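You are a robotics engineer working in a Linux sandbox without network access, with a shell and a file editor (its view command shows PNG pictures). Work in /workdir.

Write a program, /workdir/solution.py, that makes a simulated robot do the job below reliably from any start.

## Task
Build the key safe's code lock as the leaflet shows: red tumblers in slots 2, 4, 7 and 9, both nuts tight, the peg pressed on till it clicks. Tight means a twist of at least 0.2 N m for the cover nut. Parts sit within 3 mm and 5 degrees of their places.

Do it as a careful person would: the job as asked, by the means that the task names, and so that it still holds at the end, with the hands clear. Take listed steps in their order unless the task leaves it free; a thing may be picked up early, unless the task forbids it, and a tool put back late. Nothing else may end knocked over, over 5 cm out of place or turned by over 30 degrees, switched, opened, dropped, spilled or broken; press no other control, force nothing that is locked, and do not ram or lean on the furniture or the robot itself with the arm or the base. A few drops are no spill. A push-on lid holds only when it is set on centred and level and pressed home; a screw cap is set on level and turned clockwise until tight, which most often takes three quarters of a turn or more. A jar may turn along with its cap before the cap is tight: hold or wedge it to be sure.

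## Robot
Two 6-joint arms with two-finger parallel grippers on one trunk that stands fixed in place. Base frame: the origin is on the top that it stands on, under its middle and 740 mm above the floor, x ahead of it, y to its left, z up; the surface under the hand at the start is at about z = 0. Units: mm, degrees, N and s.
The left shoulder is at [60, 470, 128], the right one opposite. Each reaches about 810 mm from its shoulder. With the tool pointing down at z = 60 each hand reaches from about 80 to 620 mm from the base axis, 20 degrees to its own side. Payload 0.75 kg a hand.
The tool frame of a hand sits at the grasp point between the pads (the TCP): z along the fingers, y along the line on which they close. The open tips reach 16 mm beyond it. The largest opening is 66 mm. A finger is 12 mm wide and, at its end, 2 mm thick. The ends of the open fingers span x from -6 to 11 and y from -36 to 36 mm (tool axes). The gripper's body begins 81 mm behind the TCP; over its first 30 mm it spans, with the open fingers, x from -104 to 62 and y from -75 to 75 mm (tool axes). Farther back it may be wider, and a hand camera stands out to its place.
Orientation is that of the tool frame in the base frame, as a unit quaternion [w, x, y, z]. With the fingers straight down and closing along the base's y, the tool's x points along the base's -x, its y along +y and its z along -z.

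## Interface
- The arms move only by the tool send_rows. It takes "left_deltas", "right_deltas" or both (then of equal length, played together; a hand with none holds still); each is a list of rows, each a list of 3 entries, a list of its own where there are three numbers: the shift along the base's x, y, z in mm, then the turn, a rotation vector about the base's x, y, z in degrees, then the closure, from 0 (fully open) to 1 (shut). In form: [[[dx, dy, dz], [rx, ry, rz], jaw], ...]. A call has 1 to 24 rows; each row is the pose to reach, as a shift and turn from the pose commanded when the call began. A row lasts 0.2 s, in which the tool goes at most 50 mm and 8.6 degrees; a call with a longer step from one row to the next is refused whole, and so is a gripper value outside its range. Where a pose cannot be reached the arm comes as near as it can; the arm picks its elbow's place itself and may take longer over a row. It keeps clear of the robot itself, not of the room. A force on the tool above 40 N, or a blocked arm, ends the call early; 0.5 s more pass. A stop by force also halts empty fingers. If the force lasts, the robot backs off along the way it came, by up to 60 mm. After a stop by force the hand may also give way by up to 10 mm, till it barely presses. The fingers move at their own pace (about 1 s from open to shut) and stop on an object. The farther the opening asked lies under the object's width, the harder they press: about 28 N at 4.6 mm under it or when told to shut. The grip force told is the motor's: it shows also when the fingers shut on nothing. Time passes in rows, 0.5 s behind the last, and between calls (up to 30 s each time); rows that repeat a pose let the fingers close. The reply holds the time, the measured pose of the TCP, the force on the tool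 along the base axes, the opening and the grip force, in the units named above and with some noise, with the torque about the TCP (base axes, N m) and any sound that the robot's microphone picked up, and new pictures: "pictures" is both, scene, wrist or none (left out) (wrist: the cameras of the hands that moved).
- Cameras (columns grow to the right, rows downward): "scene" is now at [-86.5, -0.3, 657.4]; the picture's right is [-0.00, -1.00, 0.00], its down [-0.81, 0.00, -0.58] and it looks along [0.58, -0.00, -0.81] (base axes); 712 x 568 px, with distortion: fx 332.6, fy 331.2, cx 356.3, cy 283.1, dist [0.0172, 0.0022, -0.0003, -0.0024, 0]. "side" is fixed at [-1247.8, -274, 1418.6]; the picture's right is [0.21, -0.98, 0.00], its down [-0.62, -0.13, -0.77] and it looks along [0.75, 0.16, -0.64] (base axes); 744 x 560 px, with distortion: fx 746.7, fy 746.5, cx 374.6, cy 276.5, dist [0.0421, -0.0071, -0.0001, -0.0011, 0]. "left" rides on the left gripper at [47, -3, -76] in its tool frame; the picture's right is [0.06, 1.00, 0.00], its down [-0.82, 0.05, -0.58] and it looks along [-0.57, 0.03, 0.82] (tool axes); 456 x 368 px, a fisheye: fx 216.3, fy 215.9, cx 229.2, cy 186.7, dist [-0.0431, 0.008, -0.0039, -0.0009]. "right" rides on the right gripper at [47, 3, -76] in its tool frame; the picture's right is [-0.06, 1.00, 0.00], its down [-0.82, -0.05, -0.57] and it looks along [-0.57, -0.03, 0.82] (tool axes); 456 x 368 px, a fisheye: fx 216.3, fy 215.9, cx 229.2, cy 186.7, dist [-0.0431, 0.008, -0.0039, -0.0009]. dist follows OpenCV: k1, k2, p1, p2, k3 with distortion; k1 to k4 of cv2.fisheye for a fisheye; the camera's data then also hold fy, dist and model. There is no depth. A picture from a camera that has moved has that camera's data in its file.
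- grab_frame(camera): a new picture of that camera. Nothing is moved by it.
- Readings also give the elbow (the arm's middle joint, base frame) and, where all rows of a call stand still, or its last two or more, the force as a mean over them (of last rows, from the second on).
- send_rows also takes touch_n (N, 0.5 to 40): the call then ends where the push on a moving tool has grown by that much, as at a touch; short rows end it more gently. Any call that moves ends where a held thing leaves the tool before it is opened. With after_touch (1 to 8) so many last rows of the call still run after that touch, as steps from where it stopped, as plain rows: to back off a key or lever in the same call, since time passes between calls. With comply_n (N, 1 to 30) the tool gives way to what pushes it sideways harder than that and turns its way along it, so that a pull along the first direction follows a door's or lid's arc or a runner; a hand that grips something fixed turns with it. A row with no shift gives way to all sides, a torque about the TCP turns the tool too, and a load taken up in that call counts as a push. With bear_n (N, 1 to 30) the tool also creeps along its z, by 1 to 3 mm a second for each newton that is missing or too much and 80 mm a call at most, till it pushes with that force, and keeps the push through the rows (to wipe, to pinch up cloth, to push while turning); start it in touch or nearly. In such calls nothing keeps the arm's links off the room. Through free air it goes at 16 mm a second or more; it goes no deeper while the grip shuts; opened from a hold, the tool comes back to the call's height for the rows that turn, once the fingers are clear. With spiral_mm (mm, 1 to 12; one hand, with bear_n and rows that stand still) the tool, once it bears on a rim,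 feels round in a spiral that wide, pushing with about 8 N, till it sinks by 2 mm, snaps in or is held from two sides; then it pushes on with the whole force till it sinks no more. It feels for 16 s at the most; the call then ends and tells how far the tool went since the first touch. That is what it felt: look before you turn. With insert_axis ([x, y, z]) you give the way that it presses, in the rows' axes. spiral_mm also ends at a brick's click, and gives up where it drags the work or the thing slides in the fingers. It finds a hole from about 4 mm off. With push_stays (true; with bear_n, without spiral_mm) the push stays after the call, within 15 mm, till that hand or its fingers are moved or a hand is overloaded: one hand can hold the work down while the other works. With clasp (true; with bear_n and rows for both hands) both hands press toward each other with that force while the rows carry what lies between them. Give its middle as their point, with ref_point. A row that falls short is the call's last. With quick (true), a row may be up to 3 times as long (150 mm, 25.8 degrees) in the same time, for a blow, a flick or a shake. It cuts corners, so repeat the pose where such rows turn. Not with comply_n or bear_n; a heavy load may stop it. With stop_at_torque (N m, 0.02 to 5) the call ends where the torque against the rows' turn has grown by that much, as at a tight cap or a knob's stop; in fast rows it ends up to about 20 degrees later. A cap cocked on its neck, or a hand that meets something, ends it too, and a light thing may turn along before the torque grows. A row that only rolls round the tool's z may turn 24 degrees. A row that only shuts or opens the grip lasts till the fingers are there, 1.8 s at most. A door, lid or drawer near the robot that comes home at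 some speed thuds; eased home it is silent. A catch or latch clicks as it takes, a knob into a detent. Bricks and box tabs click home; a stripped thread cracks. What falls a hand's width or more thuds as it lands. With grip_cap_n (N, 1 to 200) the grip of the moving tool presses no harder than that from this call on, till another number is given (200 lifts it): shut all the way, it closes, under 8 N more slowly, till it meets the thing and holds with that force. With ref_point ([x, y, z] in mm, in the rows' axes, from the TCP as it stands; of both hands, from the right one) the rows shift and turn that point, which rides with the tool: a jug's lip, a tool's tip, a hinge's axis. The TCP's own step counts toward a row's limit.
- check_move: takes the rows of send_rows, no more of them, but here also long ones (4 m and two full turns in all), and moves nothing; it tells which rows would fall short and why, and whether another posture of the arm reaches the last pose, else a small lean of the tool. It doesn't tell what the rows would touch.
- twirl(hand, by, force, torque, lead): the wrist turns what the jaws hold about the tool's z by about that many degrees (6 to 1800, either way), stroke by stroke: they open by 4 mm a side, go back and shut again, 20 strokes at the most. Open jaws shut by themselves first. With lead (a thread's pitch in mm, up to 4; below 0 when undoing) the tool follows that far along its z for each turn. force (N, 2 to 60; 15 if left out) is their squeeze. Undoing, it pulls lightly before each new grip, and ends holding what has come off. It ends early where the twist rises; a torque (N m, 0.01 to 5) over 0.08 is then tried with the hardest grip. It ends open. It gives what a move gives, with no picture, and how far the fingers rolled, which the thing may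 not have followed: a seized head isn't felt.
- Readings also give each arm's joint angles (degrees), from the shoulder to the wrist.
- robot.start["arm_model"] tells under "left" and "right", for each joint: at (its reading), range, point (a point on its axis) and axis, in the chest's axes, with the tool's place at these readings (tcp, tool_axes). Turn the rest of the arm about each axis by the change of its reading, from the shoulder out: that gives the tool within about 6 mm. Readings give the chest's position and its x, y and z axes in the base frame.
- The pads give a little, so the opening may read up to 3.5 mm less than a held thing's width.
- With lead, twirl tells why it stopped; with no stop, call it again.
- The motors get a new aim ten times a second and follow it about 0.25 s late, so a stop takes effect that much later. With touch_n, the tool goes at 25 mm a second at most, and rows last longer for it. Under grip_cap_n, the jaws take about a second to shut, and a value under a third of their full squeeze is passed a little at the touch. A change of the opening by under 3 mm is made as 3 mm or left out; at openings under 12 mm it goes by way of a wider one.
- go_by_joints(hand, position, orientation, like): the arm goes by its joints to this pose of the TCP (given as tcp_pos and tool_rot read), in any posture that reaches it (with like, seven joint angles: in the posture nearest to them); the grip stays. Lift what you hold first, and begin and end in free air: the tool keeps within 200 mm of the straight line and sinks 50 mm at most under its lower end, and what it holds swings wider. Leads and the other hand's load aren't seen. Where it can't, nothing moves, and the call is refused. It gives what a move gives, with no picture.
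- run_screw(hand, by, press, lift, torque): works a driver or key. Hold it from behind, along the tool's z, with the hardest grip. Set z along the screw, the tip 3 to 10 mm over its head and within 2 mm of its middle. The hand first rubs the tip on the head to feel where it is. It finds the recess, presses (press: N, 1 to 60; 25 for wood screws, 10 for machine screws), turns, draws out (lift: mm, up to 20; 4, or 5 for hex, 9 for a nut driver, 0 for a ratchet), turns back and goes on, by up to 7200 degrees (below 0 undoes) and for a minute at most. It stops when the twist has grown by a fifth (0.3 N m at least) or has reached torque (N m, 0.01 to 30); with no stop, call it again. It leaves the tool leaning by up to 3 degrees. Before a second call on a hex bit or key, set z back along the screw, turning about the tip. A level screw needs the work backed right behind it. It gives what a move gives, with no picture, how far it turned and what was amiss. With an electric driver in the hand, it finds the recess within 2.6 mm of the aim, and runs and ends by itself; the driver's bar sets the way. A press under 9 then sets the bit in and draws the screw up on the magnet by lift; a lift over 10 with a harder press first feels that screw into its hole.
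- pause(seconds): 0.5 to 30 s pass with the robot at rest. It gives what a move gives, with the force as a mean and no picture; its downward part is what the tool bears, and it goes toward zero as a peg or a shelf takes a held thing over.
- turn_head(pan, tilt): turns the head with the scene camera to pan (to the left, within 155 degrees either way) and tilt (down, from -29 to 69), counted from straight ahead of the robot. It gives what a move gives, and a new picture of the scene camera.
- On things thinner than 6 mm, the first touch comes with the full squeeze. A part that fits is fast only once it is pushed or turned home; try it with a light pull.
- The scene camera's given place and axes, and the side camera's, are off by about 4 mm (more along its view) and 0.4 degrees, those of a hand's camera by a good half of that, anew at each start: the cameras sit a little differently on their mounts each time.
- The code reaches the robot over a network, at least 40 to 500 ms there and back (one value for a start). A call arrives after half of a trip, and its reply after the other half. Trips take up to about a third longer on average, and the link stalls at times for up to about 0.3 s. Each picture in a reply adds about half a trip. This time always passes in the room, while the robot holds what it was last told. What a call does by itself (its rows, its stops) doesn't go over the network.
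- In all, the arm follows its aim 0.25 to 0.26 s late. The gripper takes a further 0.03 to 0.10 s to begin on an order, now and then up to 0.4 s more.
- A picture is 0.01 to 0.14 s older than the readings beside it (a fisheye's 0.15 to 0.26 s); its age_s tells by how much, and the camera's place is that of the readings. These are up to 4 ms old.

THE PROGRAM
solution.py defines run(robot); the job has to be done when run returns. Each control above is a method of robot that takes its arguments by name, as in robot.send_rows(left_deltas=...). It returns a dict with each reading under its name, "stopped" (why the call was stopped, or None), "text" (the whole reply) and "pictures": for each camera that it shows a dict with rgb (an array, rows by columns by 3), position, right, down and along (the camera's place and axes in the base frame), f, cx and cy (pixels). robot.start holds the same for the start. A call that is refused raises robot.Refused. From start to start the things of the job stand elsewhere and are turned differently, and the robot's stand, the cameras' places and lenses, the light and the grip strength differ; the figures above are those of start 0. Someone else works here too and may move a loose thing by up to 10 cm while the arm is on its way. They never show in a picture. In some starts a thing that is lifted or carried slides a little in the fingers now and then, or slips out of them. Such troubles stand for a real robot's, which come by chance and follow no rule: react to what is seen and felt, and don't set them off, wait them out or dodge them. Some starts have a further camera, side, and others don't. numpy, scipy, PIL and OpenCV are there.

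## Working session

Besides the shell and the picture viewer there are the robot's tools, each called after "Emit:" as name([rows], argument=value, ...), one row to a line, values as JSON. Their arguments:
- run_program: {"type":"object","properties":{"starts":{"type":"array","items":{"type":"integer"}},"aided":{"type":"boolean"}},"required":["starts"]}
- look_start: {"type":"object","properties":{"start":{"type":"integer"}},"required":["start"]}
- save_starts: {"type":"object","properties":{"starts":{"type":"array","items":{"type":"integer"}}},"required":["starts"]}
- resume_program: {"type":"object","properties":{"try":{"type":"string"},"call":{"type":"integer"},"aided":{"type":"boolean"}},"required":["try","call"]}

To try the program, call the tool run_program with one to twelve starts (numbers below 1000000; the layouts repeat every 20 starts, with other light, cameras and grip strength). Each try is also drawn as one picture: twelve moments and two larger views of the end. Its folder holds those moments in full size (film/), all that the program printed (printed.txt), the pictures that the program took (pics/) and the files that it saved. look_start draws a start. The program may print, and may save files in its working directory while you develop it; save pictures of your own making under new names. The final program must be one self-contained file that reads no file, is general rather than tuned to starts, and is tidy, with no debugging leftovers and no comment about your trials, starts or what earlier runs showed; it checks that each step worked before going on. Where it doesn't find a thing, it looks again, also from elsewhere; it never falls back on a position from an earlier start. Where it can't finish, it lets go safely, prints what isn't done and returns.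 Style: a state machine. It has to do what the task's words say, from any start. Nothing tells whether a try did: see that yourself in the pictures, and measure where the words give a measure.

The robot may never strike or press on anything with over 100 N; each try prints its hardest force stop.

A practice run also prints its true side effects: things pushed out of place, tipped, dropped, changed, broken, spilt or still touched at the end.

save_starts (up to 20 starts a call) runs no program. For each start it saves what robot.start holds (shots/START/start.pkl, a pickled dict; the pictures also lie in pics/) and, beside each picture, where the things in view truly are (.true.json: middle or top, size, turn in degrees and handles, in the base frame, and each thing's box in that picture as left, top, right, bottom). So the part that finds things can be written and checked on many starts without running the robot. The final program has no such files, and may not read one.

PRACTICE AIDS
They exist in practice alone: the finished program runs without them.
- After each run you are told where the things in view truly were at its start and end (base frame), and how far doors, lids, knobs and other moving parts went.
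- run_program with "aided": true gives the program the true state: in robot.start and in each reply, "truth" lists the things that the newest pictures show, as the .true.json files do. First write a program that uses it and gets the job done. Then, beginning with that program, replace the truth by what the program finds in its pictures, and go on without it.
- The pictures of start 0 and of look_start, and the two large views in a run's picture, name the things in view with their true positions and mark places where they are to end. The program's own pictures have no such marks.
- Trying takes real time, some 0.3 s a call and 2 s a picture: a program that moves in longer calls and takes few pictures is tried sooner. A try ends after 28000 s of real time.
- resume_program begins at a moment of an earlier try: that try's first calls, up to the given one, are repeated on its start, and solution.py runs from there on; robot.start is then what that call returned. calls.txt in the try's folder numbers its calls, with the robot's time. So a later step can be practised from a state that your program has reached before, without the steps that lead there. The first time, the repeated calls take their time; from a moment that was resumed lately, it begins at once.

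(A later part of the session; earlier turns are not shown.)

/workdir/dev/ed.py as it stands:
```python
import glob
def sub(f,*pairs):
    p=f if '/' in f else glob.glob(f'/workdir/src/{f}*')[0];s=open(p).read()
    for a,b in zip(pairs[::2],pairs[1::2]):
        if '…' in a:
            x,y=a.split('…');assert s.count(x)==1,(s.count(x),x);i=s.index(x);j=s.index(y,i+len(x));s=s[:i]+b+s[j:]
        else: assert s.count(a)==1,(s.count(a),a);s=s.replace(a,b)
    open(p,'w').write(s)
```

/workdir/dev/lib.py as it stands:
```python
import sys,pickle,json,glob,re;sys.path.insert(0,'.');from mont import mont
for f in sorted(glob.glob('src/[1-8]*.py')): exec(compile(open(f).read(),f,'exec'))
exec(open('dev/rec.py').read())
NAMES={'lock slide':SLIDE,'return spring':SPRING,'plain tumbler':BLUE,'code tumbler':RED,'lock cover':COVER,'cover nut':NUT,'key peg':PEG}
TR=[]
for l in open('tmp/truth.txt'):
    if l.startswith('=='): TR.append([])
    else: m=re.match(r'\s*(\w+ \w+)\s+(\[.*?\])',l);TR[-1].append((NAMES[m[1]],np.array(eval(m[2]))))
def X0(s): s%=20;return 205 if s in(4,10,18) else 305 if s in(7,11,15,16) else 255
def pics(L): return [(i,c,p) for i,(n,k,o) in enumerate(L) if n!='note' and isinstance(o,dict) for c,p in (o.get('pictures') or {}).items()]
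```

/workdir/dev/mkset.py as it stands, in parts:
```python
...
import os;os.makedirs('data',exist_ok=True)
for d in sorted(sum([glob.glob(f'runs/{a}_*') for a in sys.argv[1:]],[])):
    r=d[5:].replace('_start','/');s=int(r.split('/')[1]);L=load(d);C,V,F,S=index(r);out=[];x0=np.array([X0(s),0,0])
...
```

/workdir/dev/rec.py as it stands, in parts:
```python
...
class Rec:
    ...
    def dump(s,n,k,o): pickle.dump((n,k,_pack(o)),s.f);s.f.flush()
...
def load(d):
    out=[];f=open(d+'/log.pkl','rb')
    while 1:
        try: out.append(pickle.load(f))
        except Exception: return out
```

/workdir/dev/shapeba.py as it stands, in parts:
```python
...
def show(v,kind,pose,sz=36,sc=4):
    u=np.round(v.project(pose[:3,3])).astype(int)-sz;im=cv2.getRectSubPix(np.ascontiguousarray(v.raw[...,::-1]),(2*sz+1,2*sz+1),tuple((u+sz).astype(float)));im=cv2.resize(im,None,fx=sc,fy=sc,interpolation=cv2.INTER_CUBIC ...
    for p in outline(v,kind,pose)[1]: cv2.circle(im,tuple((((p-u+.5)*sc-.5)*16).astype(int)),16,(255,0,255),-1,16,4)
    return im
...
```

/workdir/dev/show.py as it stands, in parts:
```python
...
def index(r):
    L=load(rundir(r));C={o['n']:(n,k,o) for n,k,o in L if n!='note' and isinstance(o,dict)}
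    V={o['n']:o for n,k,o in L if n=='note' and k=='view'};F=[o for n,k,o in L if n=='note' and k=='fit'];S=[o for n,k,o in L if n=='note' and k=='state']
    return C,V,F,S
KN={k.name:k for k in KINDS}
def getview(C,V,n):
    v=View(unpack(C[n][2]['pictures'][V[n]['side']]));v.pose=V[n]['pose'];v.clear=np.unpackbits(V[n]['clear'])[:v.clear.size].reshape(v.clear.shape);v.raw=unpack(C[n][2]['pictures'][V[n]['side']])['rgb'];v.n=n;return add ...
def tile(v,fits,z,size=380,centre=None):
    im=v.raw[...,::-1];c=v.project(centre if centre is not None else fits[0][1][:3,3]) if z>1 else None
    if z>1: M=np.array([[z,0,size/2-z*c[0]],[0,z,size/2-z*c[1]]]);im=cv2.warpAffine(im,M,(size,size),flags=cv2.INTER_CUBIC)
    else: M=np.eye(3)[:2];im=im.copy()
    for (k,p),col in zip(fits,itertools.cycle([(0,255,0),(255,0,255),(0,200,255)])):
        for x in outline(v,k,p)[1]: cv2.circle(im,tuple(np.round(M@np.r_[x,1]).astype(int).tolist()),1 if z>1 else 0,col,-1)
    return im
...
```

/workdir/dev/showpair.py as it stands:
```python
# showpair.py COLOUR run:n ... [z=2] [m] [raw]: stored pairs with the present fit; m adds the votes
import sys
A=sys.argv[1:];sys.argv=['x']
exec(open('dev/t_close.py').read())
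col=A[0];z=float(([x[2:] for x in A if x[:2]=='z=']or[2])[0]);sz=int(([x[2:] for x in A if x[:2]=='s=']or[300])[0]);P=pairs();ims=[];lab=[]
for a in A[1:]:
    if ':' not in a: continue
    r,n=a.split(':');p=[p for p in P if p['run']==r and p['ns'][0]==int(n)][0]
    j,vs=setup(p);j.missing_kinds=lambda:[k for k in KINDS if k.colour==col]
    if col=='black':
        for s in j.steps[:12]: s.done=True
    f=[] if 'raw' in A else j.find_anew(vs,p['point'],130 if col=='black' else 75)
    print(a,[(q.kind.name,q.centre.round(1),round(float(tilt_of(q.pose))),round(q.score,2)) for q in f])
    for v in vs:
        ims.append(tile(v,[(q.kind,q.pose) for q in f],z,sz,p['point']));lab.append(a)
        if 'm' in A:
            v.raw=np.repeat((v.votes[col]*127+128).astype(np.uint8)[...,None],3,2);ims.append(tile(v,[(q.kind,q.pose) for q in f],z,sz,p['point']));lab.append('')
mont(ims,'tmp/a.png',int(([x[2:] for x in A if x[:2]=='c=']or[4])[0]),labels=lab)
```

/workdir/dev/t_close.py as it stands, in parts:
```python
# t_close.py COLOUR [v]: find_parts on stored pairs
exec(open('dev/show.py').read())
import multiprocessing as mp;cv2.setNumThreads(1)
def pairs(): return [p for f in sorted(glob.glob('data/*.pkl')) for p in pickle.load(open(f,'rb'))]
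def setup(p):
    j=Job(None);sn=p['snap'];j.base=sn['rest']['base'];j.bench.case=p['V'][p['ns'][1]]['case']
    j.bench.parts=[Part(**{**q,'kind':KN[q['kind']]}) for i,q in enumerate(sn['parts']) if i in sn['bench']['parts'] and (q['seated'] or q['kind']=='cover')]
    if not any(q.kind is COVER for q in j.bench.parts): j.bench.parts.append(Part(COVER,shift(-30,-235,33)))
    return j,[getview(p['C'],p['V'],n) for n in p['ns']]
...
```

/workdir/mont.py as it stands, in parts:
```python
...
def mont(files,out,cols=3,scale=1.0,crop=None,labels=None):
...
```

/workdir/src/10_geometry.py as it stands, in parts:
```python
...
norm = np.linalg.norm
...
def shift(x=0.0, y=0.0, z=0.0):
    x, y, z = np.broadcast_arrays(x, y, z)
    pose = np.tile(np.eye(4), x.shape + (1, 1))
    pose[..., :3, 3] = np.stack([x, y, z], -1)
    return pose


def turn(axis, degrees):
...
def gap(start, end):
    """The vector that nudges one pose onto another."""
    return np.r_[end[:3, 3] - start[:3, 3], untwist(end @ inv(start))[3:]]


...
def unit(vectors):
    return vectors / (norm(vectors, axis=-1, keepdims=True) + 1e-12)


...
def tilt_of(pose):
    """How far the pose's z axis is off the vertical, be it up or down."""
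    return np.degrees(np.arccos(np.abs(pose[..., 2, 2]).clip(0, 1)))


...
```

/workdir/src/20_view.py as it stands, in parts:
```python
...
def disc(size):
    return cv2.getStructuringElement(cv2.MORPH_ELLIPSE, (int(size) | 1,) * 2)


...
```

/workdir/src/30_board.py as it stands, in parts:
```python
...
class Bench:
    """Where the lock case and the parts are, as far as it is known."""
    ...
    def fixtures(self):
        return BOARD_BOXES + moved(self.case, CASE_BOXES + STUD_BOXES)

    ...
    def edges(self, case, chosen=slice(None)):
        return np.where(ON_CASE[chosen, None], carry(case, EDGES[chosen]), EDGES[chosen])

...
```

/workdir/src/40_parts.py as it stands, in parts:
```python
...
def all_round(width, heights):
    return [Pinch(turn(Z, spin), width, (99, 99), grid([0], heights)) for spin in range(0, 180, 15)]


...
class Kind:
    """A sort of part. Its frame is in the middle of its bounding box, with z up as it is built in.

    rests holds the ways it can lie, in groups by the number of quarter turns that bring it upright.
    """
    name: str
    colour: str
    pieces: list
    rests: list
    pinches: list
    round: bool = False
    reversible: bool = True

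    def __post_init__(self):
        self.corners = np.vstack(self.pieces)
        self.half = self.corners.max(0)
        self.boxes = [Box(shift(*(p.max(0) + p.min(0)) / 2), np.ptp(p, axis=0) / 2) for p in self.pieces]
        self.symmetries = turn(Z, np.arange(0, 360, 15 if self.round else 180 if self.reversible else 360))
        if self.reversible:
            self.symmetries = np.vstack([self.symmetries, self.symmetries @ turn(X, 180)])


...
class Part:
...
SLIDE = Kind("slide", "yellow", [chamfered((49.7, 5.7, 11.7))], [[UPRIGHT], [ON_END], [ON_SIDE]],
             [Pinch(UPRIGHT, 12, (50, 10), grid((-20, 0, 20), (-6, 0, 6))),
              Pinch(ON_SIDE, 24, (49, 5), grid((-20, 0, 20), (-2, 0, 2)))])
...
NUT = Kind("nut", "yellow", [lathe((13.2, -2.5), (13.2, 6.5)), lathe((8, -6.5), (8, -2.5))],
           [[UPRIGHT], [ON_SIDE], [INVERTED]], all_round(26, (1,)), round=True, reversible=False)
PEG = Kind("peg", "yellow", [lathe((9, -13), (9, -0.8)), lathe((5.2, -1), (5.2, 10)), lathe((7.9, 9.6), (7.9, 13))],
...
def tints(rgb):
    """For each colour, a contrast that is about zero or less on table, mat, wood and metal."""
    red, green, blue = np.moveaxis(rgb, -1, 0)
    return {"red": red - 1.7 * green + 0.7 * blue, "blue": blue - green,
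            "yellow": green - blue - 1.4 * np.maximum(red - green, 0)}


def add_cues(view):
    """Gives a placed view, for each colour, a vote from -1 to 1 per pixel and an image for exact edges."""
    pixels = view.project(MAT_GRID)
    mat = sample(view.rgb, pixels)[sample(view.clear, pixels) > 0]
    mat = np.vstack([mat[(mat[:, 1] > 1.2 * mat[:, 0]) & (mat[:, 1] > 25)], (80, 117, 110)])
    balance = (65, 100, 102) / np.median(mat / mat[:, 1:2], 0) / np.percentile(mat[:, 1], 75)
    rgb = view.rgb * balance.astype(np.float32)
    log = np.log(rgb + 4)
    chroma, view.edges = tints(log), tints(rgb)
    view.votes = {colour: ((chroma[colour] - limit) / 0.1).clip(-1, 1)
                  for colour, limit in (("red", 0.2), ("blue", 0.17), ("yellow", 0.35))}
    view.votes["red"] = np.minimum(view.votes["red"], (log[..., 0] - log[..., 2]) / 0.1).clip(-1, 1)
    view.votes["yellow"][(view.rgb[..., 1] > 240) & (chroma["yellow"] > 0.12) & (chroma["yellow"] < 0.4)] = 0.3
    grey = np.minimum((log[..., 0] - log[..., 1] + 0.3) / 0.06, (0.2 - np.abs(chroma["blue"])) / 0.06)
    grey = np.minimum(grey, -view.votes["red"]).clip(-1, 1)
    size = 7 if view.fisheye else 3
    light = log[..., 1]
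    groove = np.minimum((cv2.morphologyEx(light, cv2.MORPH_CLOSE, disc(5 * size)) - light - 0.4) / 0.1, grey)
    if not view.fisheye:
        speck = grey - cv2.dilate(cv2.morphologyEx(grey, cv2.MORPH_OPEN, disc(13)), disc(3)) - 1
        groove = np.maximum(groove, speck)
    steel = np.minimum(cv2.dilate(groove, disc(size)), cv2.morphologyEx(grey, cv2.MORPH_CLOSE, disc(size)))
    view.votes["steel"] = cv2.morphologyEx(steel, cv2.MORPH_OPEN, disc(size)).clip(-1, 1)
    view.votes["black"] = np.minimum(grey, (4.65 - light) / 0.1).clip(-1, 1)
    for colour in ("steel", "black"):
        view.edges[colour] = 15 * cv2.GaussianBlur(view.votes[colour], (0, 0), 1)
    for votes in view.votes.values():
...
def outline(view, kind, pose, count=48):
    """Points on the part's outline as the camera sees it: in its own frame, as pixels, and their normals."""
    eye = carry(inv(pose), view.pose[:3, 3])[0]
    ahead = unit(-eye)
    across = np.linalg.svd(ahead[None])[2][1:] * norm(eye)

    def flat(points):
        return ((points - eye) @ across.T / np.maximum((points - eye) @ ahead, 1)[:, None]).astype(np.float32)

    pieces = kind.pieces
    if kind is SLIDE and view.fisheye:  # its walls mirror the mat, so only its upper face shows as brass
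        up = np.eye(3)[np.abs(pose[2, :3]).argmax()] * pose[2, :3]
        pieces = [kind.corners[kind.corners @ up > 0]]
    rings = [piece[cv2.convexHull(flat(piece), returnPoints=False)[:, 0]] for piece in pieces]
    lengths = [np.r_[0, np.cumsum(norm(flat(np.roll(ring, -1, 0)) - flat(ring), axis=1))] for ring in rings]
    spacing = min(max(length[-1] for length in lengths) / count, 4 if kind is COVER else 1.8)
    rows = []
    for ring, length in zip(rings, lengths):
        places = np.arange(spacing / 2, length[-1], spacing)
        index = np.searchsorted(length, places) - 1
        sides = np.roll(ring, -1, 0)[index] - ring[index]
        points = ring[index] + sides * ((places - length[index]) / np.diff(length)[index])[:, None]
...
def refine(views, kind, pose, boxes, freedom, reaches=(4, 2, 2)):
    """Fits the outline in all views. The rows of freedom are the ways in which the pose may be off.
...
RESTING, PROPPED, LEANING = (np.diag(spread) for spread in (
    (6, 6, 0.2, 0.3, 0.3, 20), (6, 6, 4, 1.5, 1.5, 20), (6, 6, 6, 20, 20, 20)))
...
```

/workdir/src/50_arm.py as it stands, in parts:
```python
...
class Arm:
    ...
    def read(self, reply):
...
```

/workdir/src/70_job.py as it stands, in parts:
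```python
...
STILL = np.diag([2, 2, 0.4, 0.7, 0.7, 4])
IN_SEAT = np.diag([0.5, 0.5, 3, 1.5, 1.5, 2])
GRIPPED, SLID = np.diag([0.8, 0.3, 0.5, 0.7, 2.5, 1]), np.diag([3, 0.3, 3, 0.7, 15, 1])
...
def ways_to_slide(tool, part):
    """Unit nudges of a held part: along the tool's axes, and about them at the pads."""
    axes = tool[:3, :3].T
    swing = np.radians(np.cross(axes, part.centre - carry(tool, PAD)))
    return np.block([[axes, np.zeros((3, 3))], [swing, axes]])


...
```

View /workdir/tmp/a.png

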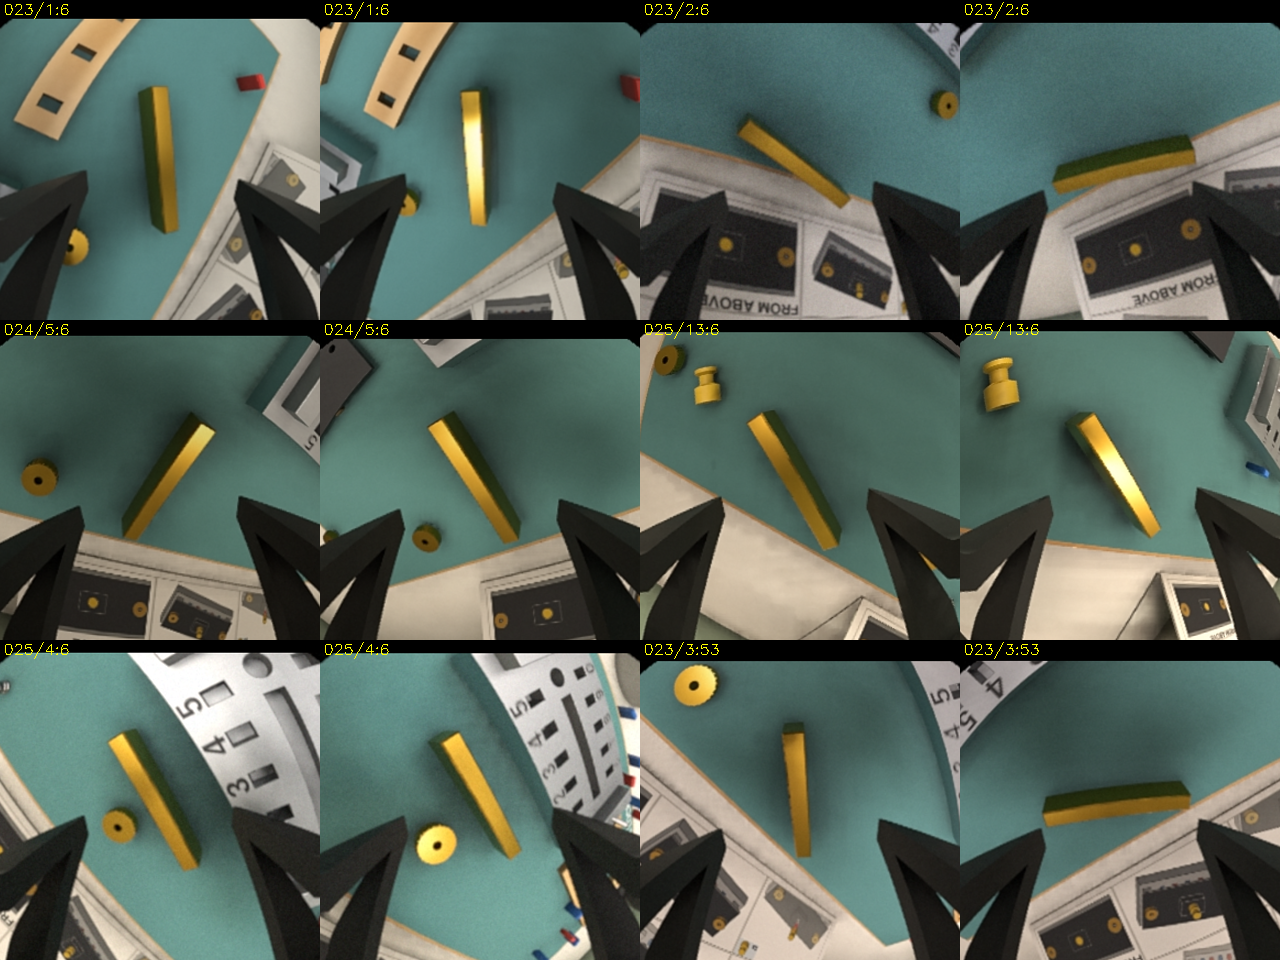

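```bash
cd /workdir && python dev/showpair.py yellow 023/1:6 025/10:15 025/14:20 025/18:15 025/4:15 z=2 s=250 c=4 m
```

```text
023/1:6 [('slide', array([128.6, 150.7, 17.6]), 90, np.float64(0.61))]
025/10:15 [('nut', array([163.4, -170.6, 25]), 12, np.float64(0.78))]
025/14:20 [('nut', array([82.3, -362, 11.5]), 32, np.float64(0.58))]
025/18:15 [('nut', array([227.8, -50.7, 11.7]), 56, np.float64(0.62))]
025/4:15 [('nut', array([51.6, -336.2, 16]), 67, np.float64(0.57))]
```

View /workdir/tmp/a.png

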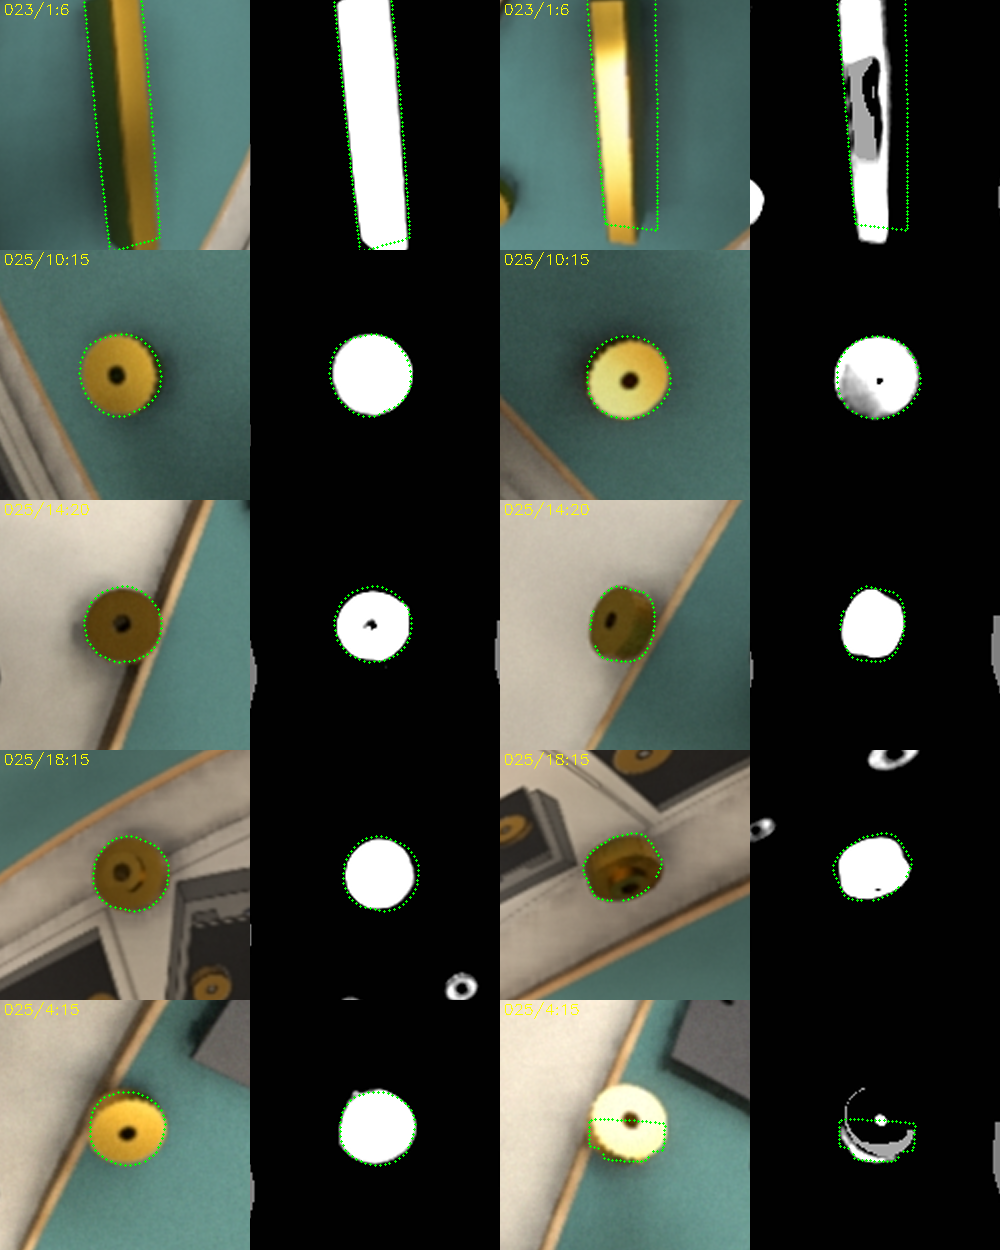

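```bash
cd /workdir && cp -r src old/src_026 && cat > tmp/e.py <<'EOF'
exec(open('dev/ed.py').read())
sub('40',
'''    reversible: bool = True

''','''    reversible: bool = True
    bore: float = 0.0

''',
'''all_round(26, (1,)), round=True, reversible=False)''','''all_round(26, (1,)), round=True, reversible=False, bore=3.1)''',
'''def add_cues(view):''','''def glare(view, yellow):
    """The blown-out patches that are edged with yellow, and so are brass."""
    count, labels = cv2.connectedComponents((view.rgb[..., 1] > 215).astype(np.uint8))
    around = (cv2.dilate(labels.astype(np.float32), disc(7)).astype(int) * (labels == 0)).ravel()
    share = np.bincount(around, yellow.ravel(), count) / np.bincount(around, minlength=count).clip(1)
    return (share[labels] > 0.25) & (labels > 0)


def add_cues(view):''',
'''    chroma, view.edges = tints(log), tints(rgb)
''','''    chroma, view.edges = tints(log), tints(rgb)
    chroma["yellow"][glare(view, chroma["yellow"] > 0.35)] = 0.7
    chroma["yellow"] = cv2.morphologyEx(chroma["yellow"], cv2.MORPH_CLOSE, disc(5 if view.fisheye else 1))
    view.edges["yellow"] = YE(view.edges["yellow"], chroma["yellow"], rgb)
''',
'''    view.votes["yellow"][(view.rgb…    grey =''','',
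'''    light = log[..., 1]
''','''    light = log[..., 1]
    view.edges["bore"] = 15 * light
''',
'''    pieces = kind.pieces
…    rings =''','''    pieces = kind.pieces
    if kind is SLIDE:  # a face that is seen at a grazing angle is a mirror and does not show as brass
        facing = np.abs(unit(eye - np.sign(eye) * kind.half * np.eye(3))).diagonal() * (np.abs(eye) > kind.half)
        pieces = [kind.corners[((kind.corners * eye > 0) & (facing >= min(GRAZ, facing.max()))).any(1)]]
''')
EOF
python tmp/e.py; cat > src/41_tmp.py <<'EOF'
import os
GRAZ=float(os.environ.get('GRAZ',0.25))
YE=eval('lambda lin,ch,rgb:'+os.environ.get('YE','lin'))
EOF
cat > dev/mkload.py <<'EOF'
# mkload.py RUN...: stores single views of held or followed parts, with truth
exec(open('dev/show.py').read())
import os;os.makedirs('data/load',exist_ok=True)
for d in sorted(sum([glob.glob(f'runs/{a}_*') for a in sys.argv[1:]],[])):
    r=d[5:].replace('_start','/');s=int(r.split('/')[1]);C,V,F,S=index(r);out=[];x0=np.array([X0(s),0,0]);done=set()
    for f in F:
        n=f['views'][-1] if f['views'] else 0
        if n in done or n not in V or 'tumbler' in f['kind'] and n%4: continue
        done.add(n);m=[t for t in C[n][2].get('truth') or [] if NAMES.get(t['name']) is KN[f['kind']]]
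        if not m: continue
        t=min(m,key=lambda t:norm(t['centre']-x0-f['pose'][:3,3]))
        out.append(dict(run=r,ns=f['views'],fit=f,truth=(t['centre']-x0,t['yaw'],t['tilt']),C={m:(0,0,{'pictures':{V[m]['side']:C[m][2]['pictures'][V[m]['side']]}}) for m in f['views']},V={m:V[m] for m in f['views']}))
    pickle.dump(out,open(f'data/load/{d[5:]}.pkl','wb'));print(r,len(out),end='; ')
EOF
python dev/mkload.py 023 024 026
cat > dev/t_true.py <<'EOF'
# t_true.py COLOUR: refine from the true pose (level parts only), pairs and single views
import sys
A=sys.argv[1:];sys.argv=['x']
exec(open('dev/t_close.py').read())
col=A[0]
def loads(): return [p for f in sorted(glob.glob('data/load/*.pkl')) for p in pickle.load(open(f,'rb'))]
def a1(p):
    T=[t for t in p['truth'] if KN[t[0]].colour==col and norm((t[1]-p['point'])[:2])<25 and t[3]==0]
    if not T: return []
    j,vs=setup(p);out=[]
    for k,c,yaw,tilt in T:
        g=shift(*c)@turn(Z,yaw+(90 if k=='cover' else 0));q,s=refine(vs,KN[k],g,j.bench.fixtures(),LEANING,(7,4,3,2,2));out.append(('pair '+k,s,*gap(g,q)[:3],tilt_of(q),p['run'],p['ns'][0]))
    return out
def a2(p):
    f=p['fit'];k=KN[f['kind']];c,yaw,tilt=p['truth']
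    if k.colour!=col: return []
    vs=[getview(p['C'],p['V'],n) for n in p['ns']];b=Bench();b.case=p['V'][p['ns'][-1]]['case'];g=f['guess'];bx=b.fixtures()
    if f['who']=='watch_load':
        w=ways_to_slide(p['V'][p['ns'][0]]['tool'],Part(k,g));q,s=refine(vs,k,g,bx,GRIPPED@w);q,s=refine(vs,k,q,bx,SLID@w,(14,9,5,3,2,2))
    else: q,s=refine(vs,k,g,bx,STILL if f['who']=='follow_part' else IN_SEAT,(7,4,2,2))
    return [(f['who']+' '+k.name,s,*(q[:3,3]-c),abs(tilt_of(q)-min(tilt,180-tilt)),p['run'],p['ns'][0])]
pool=mp.Pool(2);R=sum(pool.map(a1,pairs())+pool.map(a2,loads()),[])
for n in sorted({r[0] for r in R}):
    a=np.array([r[1:6] for r in R if r[0]==n]);w=max([r for r in R if r[0]==n],key=lambda r:norm(r[2:5]))
    print(f'{n:24} n{len(a):3} s',np.percentile(a[:,0],[0,10,50]),'mean',a[:,1:4].mean(0).round(1),'err',np.percentile(norm(a[:,1:4],axis=1),[50,90,100]).round(1),'tilt',np.percentile(a[:,4],[50,90,100]).round(1),w[6:])
EOF
for y in 'lin' '40*ch.clip(0,0.8)' '12*tints(np.sqrt(rgb))["yellow"]' '60*ch.clip(0,0.5)'; do echo; echo "$y"; YE="$y" python dev/t_true.py yellow; done
```

```text
023/0 14; 023/1 41; 023/2 38; 023/3 57; 024/0 71; 024/2 56; 024/3 17; 024/5 66; 026/2 36; 
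lin
check nut                n  4 s [0.67 0.67 0.7] mean [-0.1 -0.2 -0.6] err [0.7 1.3 1.5] tilt [0.9 1.1 1.1] ('024/5', 346)
check peg                n  1 s [0.89 0.89 0.89] mean [0.5 0.6 0] err [0.8 0.8 0.8] tilt [0.5 0.5 0.5] ('026/2', 534)
check slide              n  9 s [0.6 0.7 0.85] mean [-0.4 0.2 -1.2] err [1.3 2.2 3.5] tilt [0.8 1.8 5.2] ('023/2', 28)
follow_nut nut           n 37 s [0.57 0.59 0.63] mean [-0.2 -0.2 0.2] err [0.6 0.8 1.1] tilt [0.5 0.9 1.2] ('024/5', 361)
follow_part nut          n  8 s [0.73 0.75 0.82] mean [0.2 -0.2 -0.2] err [0.5 0.6 0.7] tilt [0.1 0.2 0.2] ('024/0', 343)
follow_part peg          n  2 s [0.9 0.91 0.93] mean [1.1 -0.3 -0.5] err [1.3 1.4 1.4] tilt [0.1 0.1 0.1] ('026/2', 508)
follow_part slide        n 25 s [0.03 0.29 0.68] mean [0.3 -0.7 -0.6] err [0.8 4.2 4.8] tilt [1.7 59.7 90] ('024/5', 9)
pair nut                 n 26 s [0.42 0.72 0.8] mean [0.1 0 0.5] err [0.7 1.4 2.1] tilt [10.6 15.8 23] ('025/10', 15)
pair slide               n 24 s [0.57 0.66 0.78] mean [0.6 -0.2 -0.7] err [1.3 2.8 5.5] tilt [1.6 10.7 21.2] ('025/7', 6)
watch_load nut           n 22 s [0.41 0.47 0.77] mean [0.1 -0.2 -0.8] err [1.4 2.3 3] tilt [3.5 11.3 13.2] ('026/2', 406)
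watch_load peg           n  9 s [0.86 0.89 0.91] mean [0.1 0.1 0.1] err [0.8 1 1.1] tilt [0.7 1.5 1.6] ('026/2', 514)
watch_load slide         n 69 s [0.48 0.57 0.68] mean [-0.4 -0.1 -0.4] err [2.6 4.5 6.5] tilt [1.6 3.9 6.2] ('023/3', 36)

40*ch.clip(0,0.8)
check nut                n  4 s [0.71 0.73 0.77] mean [0.1 -0.2 0] err [0.9 1.3 1.5] tilt [1.2 1.4 1.4] ('024/5', 346)
check peg                n  1 s [0.67 0.67 0.67] mean [0.3 0.4 0.5] err [0.7 0.7 0.7] tilt [0.4 0.4 0.4] ('026/2', 534)
check slide              n  9 s [0.77 0.85 0.92] mean [-0.1 -0.1 -2.7] err [2.8 3.4 4.4] tilt [0.5 1.9 2.3] ('023/2', 28)
follow_nut nut           n 37 s [0.58 0.62 0.67] mean [-0.2 0 -0.3] err [0.6 0.9 1] tilt [1.3 1.8 2] ('024/2', 343)
follow_part nut          n  8 s [0.54 0.54 0.78] mean [0.3 -0.3 -0.4] err [0.6 1 1.1] tilt [0.2 0.3 0.3] ('024/0', 343)
follow_part peg          n  2 s [0.71 0.73 0.79] mean [0.4 -0.1 -0.6] err [0.8 1.1 1.1] tilt [0.1 0.2 0.2] ('026/2', 508)
follow_part slide        n 25 s [0.04 0.37 0.8] mean [0.1 -0.8 -0.6] err [0.8 4.2 5.1] tilt [2.1 59.7 90] ('024/5', 18)
pair nut                 n 26 s [0.52 0.7 0.84] mean [0.1 0 -0.1] err [0.7 1.1 1.5] tilt [10.7 15.4 18.8] ('025/10', 15)
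pair slide               n 24 s [0.58 0.67 0.8] mean [0.6 -0.2 -1.2] err [1.6 3.6 5.7] tilt [3.2 13.4 23.8] ('025/7', 6)
watch_load nut           n 22 s [0.64 0.74 0.85] mean [0.7 0.3 -2.4] err [3.1 3.9 5.3] tilt [2.2 5.7 11.9] ('026/2', 404)
watch_load peg           n  9 s [0.87 0.88 0.92] mean [0.1 0.1 1] err [1.2 1.9 2.6] tilt [0.6 1.4 1.9] ('026/2', 530)
watch_load slide         n 69 s [0.61 0.79 0.86] mean [-0.4 0.5 -1.8] err [2.8 4.6 5.6] tilt [1 3.5 4.6] ('023/3', 36)

12*tints(np.sqrt(rgb))["yellow"]
check nut                n  4 s [0.7 0.71 0.72] mean [0 -0.2 -0.5] err [0.6 1.4 1.8] tilt [0.6 0.9 1] ('024/5', 346)
check peg                n  1 s [0.8 0.8 0.8] mean [0.4 0.5 0.2] err [0.6 0.6 0.6] tilt [0.5 0.5 0.5] ('026/2', 534)
check slide              n  9 s [0.78 0.84 0.92] mean [-0.1 0 -2.5] err [2.6 3.2 4.7] tilt [0.7 1.8 2.8] ('023/2', 28)
follow_nut nut           n 37 s [0.65 0.69 0.73] mean [-0.2 -0.1 0] err [0.5 0.7 0.9] tilt [0.9 1.4 1.4] ('024/5', 361)
follow_part nut          n  8 s [0.68 0.69 0.81] mean [0.3 -0.3 -0.3] err [0.6 0.8 0.9] tilt [0.1 0.2 0.3] ('024/0', 343)
follow_part peg          n  2 s [0.87 0.87 0.88] mean [0.3 -0.2 -0.6] err [0.9 1 1.1] tilt [0.1 0.1 0.1] ('026/2', 508)
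follow_part slide        n 25 s [0.04 0.35 0.77] mean [0.2 -0.8 -0.5] err [0.9 4.3 5.5] tilt [2.1 59.7 90] ('024/5', 18)
pair nut                 n 26 s [0.48 0.71 0.84] mean [0.1 0 0.4] err [0.7 1.2 1.5] tilt [10.9 16.7 19.1] ('025/10', 15)
pair slide               n 24 s [0.59 0.72 0.8] mean [0.6 -0.2 -0.8] err [1.4 3.1 4.6] tilt [2.4 14.1 20.2] ('025/7', 6)
watch_load nut           n 22 s [0.69 0.78 0.82] mean [0.3 0.3 -1.5] err [1.9 3 3.9] tilt [2.3 6.7 16.5] ('026/2', 406)
watch_load peg           n  9 s [0.9 0.9 0.92] mean [0 0.1 0.4] err [0.7 1.3 1.8] tilt [0.4 1.1 1.7] ('026/2', 511)
watch_load slide         n 69 s [0.6 0.76 0.83] mean [-0.3 0.5 -0.5] err [1.8 3.7 5.6] tilt [0.7 3.6 6.8] ('023/3', 32)

60*ch.clip(0,0.5)
check nut                n  4 s [0.76 0.77 0.79] mean [0 -0.2 0.2] err [0.7 0.8 0.8] tilt [1.3 1.4 1.5] ('026/2', 414)
check peg                n  1 s [0.71 0.71 0.71] mean [0.4 0.5 0.3] err [0.7 0.7 0.7] tilt [0.1 0.1 0.1] ('026/2', 534)
check slide              n  9 s [0.82 0.85 0.93] mean [-0.1 -0.2 -2.4] err [2.8 3.3 3.9] tilt [0.8 2 2] ('023/2', 28)
follow_nut nut           n 37 s [0.66 0.69 0.75] mean [-0.3 0 -0.1] err [0.6 0.8 0.9] tilt [1.4 1.8 2] ('026/2', 454)
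follow_part nut          n  8 s [0.81 0.82 0.86] mean [0.2 -0.4 -0.3] err [0.6 0.8 0.8] tilt [0.1 0.2 0.2] ('024/0', 343)
follow_part peg          n  2 s [0.84 0.85 0.89] mean [0.7 -0.3 -0.7] err [1.4 1.6 1.7] tilt [0.3 0.4 0.4] ('026/2', 508)
follow_part slide        n 25 s [0.02 0.34 0.8] mean [0.3 -0.8 -0.5] err [0.9 4.2 5] tilt [2.3 59.8 90] ('024/5', 9)
pair nut                 n 26 s [0.56 0.82 0.89] mean [0.1 0 -0.4] err [0.6 1.1 1.4] tilt [6.9 13.4 14.5] ('025/13', 19)
pair slide               n 24 s [0.5 0.64 0.79] mean [0.4 -0.2 -1] err [1.2 3.1 6] tilt [2.7 12.9 19.4] ('025/7', 6)
watch_load nut           n 22 s [0.68 0.77 0.89] mean [0.5 0.3 -1.7] err [2 3.1 3.2] tilt [2.2 5.7 15.8] ('026/2', 406)
watch_load peg           n  9 s [0.92 0.93 0.93] mean [0.2 0.1 1.2] err [1.7 2.1 2.3] tilt [0.5 1 2.3] ('026/2', 530)
watch_load slide         n 69 s [0.61 0.84 0.87] mean [-0.4 0.4 -0.8] err [1.9 3.9 4.6] tilt [0.7 3.3 5.3] ('024/5', 33)
```

```bash
cd /workdir && cat > tmp/v.py <<'EOF'
import sys
sys.argv=['x']
exec(open('dev/t_close.py').read())
GRAZ=0.001
P=pairs();ims=[]
for r,n in (('025/7',6),('025/13',6),('025/4',6)):
    p=[p for p in P if p['run']==r and p['ns'][0]==n][0];j,vs=setup(p)
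    k,c,yaw,tilt=[t for t in p['truth'] if t[0]=='slide'][0];g=shift(*c)@turn(Z,yaw)
    for v in vs: ims.append(tile(v,[(SLIDE,g)],2.6,420))
L=[p for f in sorted(glob.glob('data/load/*.pkl')) for p in pickle.load(open(f,'rb'))]
for p in [p for p in L if p['run']=='024/5' and p['fit']['kind']=='slide' and (p['ns'][0]==33 or p['fit']['who']=='check')][:2]:
    c,yaw,tilt=p['truth'];print(p['ns'],c,yaw,tilt)
    for n in p['ns']: ims.append(tile(getview(p['C'],p['V'],n),[(SLIDE,shift(*c)@turn(Z,yaw))],1.8 if n==33 else 2.6,420))
mont(ims,'tmp/a.png',3)
EOF
python tmp/v.py
```

```text
[33] [0 10 50] 90.0 1
[42, 43] [0 11 36] 90.0 0
```

View /workdir/tmp/a.png

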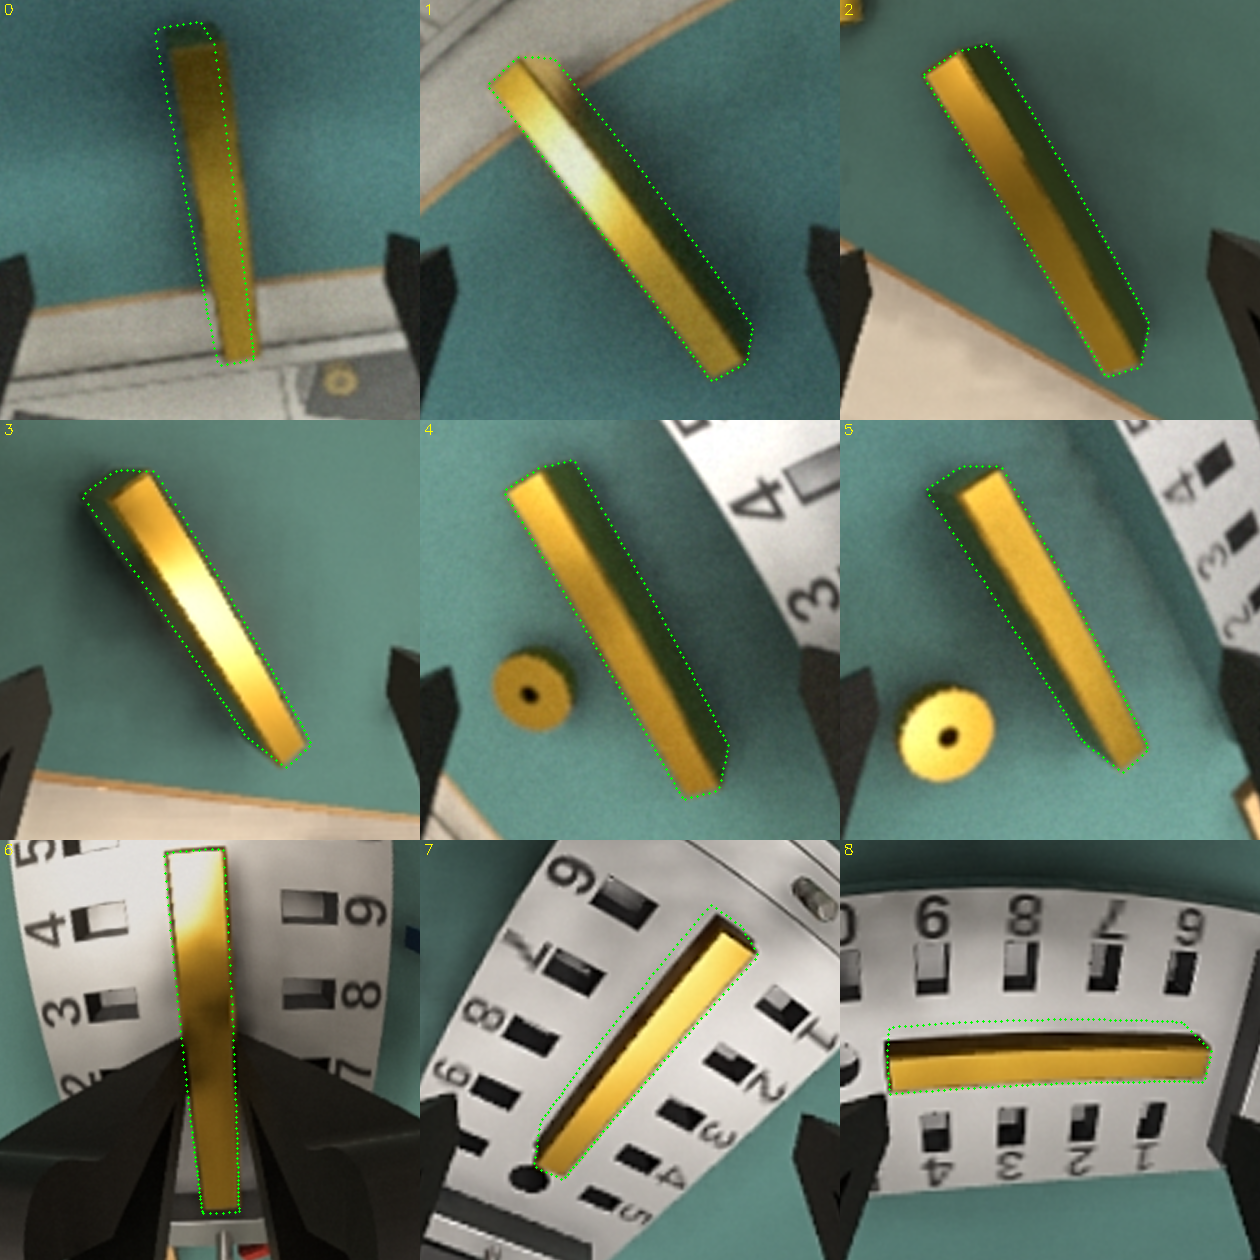

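```bash
cd /workdir && for y in 'np.where(ch>0.69,20,np.minimum(rgb[...,1]-2*rgb[...,2],20))/2' 'np.maximum(rgb[...,1]-1.6*rgb[...,2],(ch>0.69)*1000-1000)/2' 'np.maximum(lin-0.6*rgb[...,2],(ch>0.69)*1000-1000).clip(None,50)/1.5' ; do echo; echo "$y"; YE="($y).astype(np.float32)" python dev/t_true.py yellow | grep -v follow_part; done
```

```text
np.where(ch>0.69,20,np.minimum(rgb[...,1]-2*rgb[...,2],20))/2
check nut                n  4 s [0.72 0.73 0.78] mean [0 -0.4 -0.1] err [0.7 0.7 0.7] tilt [1.2 1.6 1.8] ('026/2', 414)
check peg                n  1 s [0.73 0.73 0.73] mean [0.7 0.5 0.2] err [0.9 0.9 0.9] tilt [0 0 0] ('026/2', 534)
check slide              n  9 s [0.68 0.68 0.71] mean [-0.2 0.2 -1.4] err [1.6 2 2.3] tilt [0.6 2.2 3.4] ('023/2', 28)
follow_nut nut           n 37 s [0.66 0.71 0.81] mean [-0.3 -0.1 -0.6] err [0.8 1 1.2] tilt [0.5 0.9 1.3] ('026/2', 355)
pair nut                 n 26 s [0.52 0.79 0.86] mean [0.2 -0.1 -0.8] err [0.9 1.5 1.7] tilt [7 12.2 22] ('025/8', 20)
pair slide               n 24 s [0.47 0.65 0.86] mean [0.7 -0.1 -1.9] err [2.1 3.1 10.3] tilt [2 10.8 15.4] ('025/7', 6)
watch_load nut           n 22 s [0.56 0.67 0.87] mean [0.3 -0.1 -1.3] err [1.6 2.2 2.8] tilt [1.5 3 9.5] ('026/2', 406)
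watch_load peg           n  9 s [0.84 0.84 0.92] mean [0.3 0 -1.5] err [1.5 2.2 2.6] tilt [1 1.8 1.9] ('026/2', 515)
watch_load slide         n 69 s [0.61 0.73 0.85] mean [-0.3 0.3 -0.7] err [1.5 4.8 6.6] tilt [1.6 3.5 6.6] ('023/3', 36)

np.maximum(rgb[...,1]-1.6*rgb[...,2],(ch>0.69)*1000-1000)/2
check nut                n  4 s [0.71 0.72 0.77] mean [-0.1 -0.3 -0.6] err [0.8 1 1.1] tilt [0.9 1.2 1.2] ('024/5', 346)
check peg                n  1 s [0.79 0.79 0.79] mean [0.6 0.6 -0.3] err [0.9 0.9 0.9] tilt [0.6 0.6 0.6] ('026/2', 534)
check slide              n  9 s [0.66 0.69 0.81] mean [-0.1 0.1 -1.7] err [1.6 2.3 3.3] tilt [0.6 1.9 2.5] ('023/2', 28)
follow_nut nut           n 37 s [0.74 0.82 0.86] mean [-0.3 -0.1 -0.6] err [0.8 1.1 1.2] tilt [0.5 0.7 0.8] ('026/2', 418)
pair nut                 n 26 s [0.55 0.8 0.91] mean [0.1 -0.1 -1] err [1 1.6 2.1] tilt [4.8 10.5 18.2] ('025/13', 19)
pair slide               n 24 s [0.71 0.76 0.89] mean [0.4 -0.2 -1.6] err [1.7 2.6 9.5] tilt [1.7 5.4 9.7] ('025/7', 6)
watch_load nut           n 22 s [0.56 0.66 0.91] mean [0.3 0 -1.2] err [1.5 2.2 2.8] tilt [1.1 5.4 17.9] ('026/2', 406)
watch_load peg           n  9 s [0.82 0.83 0.87] mean [0.3 0.1 -0.4] err [0.8 1 1.1] tilt [0.3 1.5 2.5] ('026/2', 511)
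watch_load slide         n 69 s [0.62 0.76 0.88] mean [-0.3 0.1 0] err [1.4 3.6 6.6] tilt [1.8 3.8 6.2] ('024/5', 33)

np.maximum(lin-0.6*rgb[...,2],(ch>0.69)*1000-1000).clip(None,50)/1.5
check nut                n  4 s [0.6 0.6 0.63] mean [-0.1 -0.1 -0.8] err [0.9 1.8 2.2] tilt [0.9 1.2 1.3] ('024/5', 346)
check peg                n  1 s [0.72 0.72 0.72] mean [0.6 0.5 0.1] err [0.8 0.8 0.8] tilt [0.4 0.4 0.4] ('026/2', 534)
check slide              n  9 s [0.66 0.68 0.81] mean [-0.2 0.2 -1.5] err [1.6 1.9 2.4] tilt [1 1.9 2.7] ('023/2', 28)
follow_nut nut           n 37 s [0.57 0.65 0.73] mean [-0.2 -0.3 0.1] err [0.6 0.9 1.1] tilt [0.8 1.2 1.9] ('024/5', 361)
pair nut                 n 26 s [0.48 0.78 0.86] mean [0.1 -0.1 -0.2] err [0.7 1 1.4] tilt [7.5 13.3 15] ('025/10', 15)
pair slide               n 24 s [0.53 0.68 0.79] mean [0.6 -0.2 -0.8] err [1.4 2.7 6.4] tilt [2.4 11.9 19] ('025/7', 6)
watch_load nut           n 22 s [0.43 0.65 0.83] mean [0.2 -0.2 -1] err [1.5 2.2 2.7] tilt [1.8 10.7 14] ('026/2', 407)
watch_load peg           n  9 s [0.74 0.79 0.85] mean [0.2 -0.1 -1] err [1.6 2.3 3] tilt [0.9 2 2.9] ('026/2', 515)
watch_load slide         n 69 s [0.59 0.68 0.83] mean [-0.3 0.3 -0.4] err [1.9 4.3 7.1] tilt [1.6 4.2 8.4] ('024/5', 33)
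```

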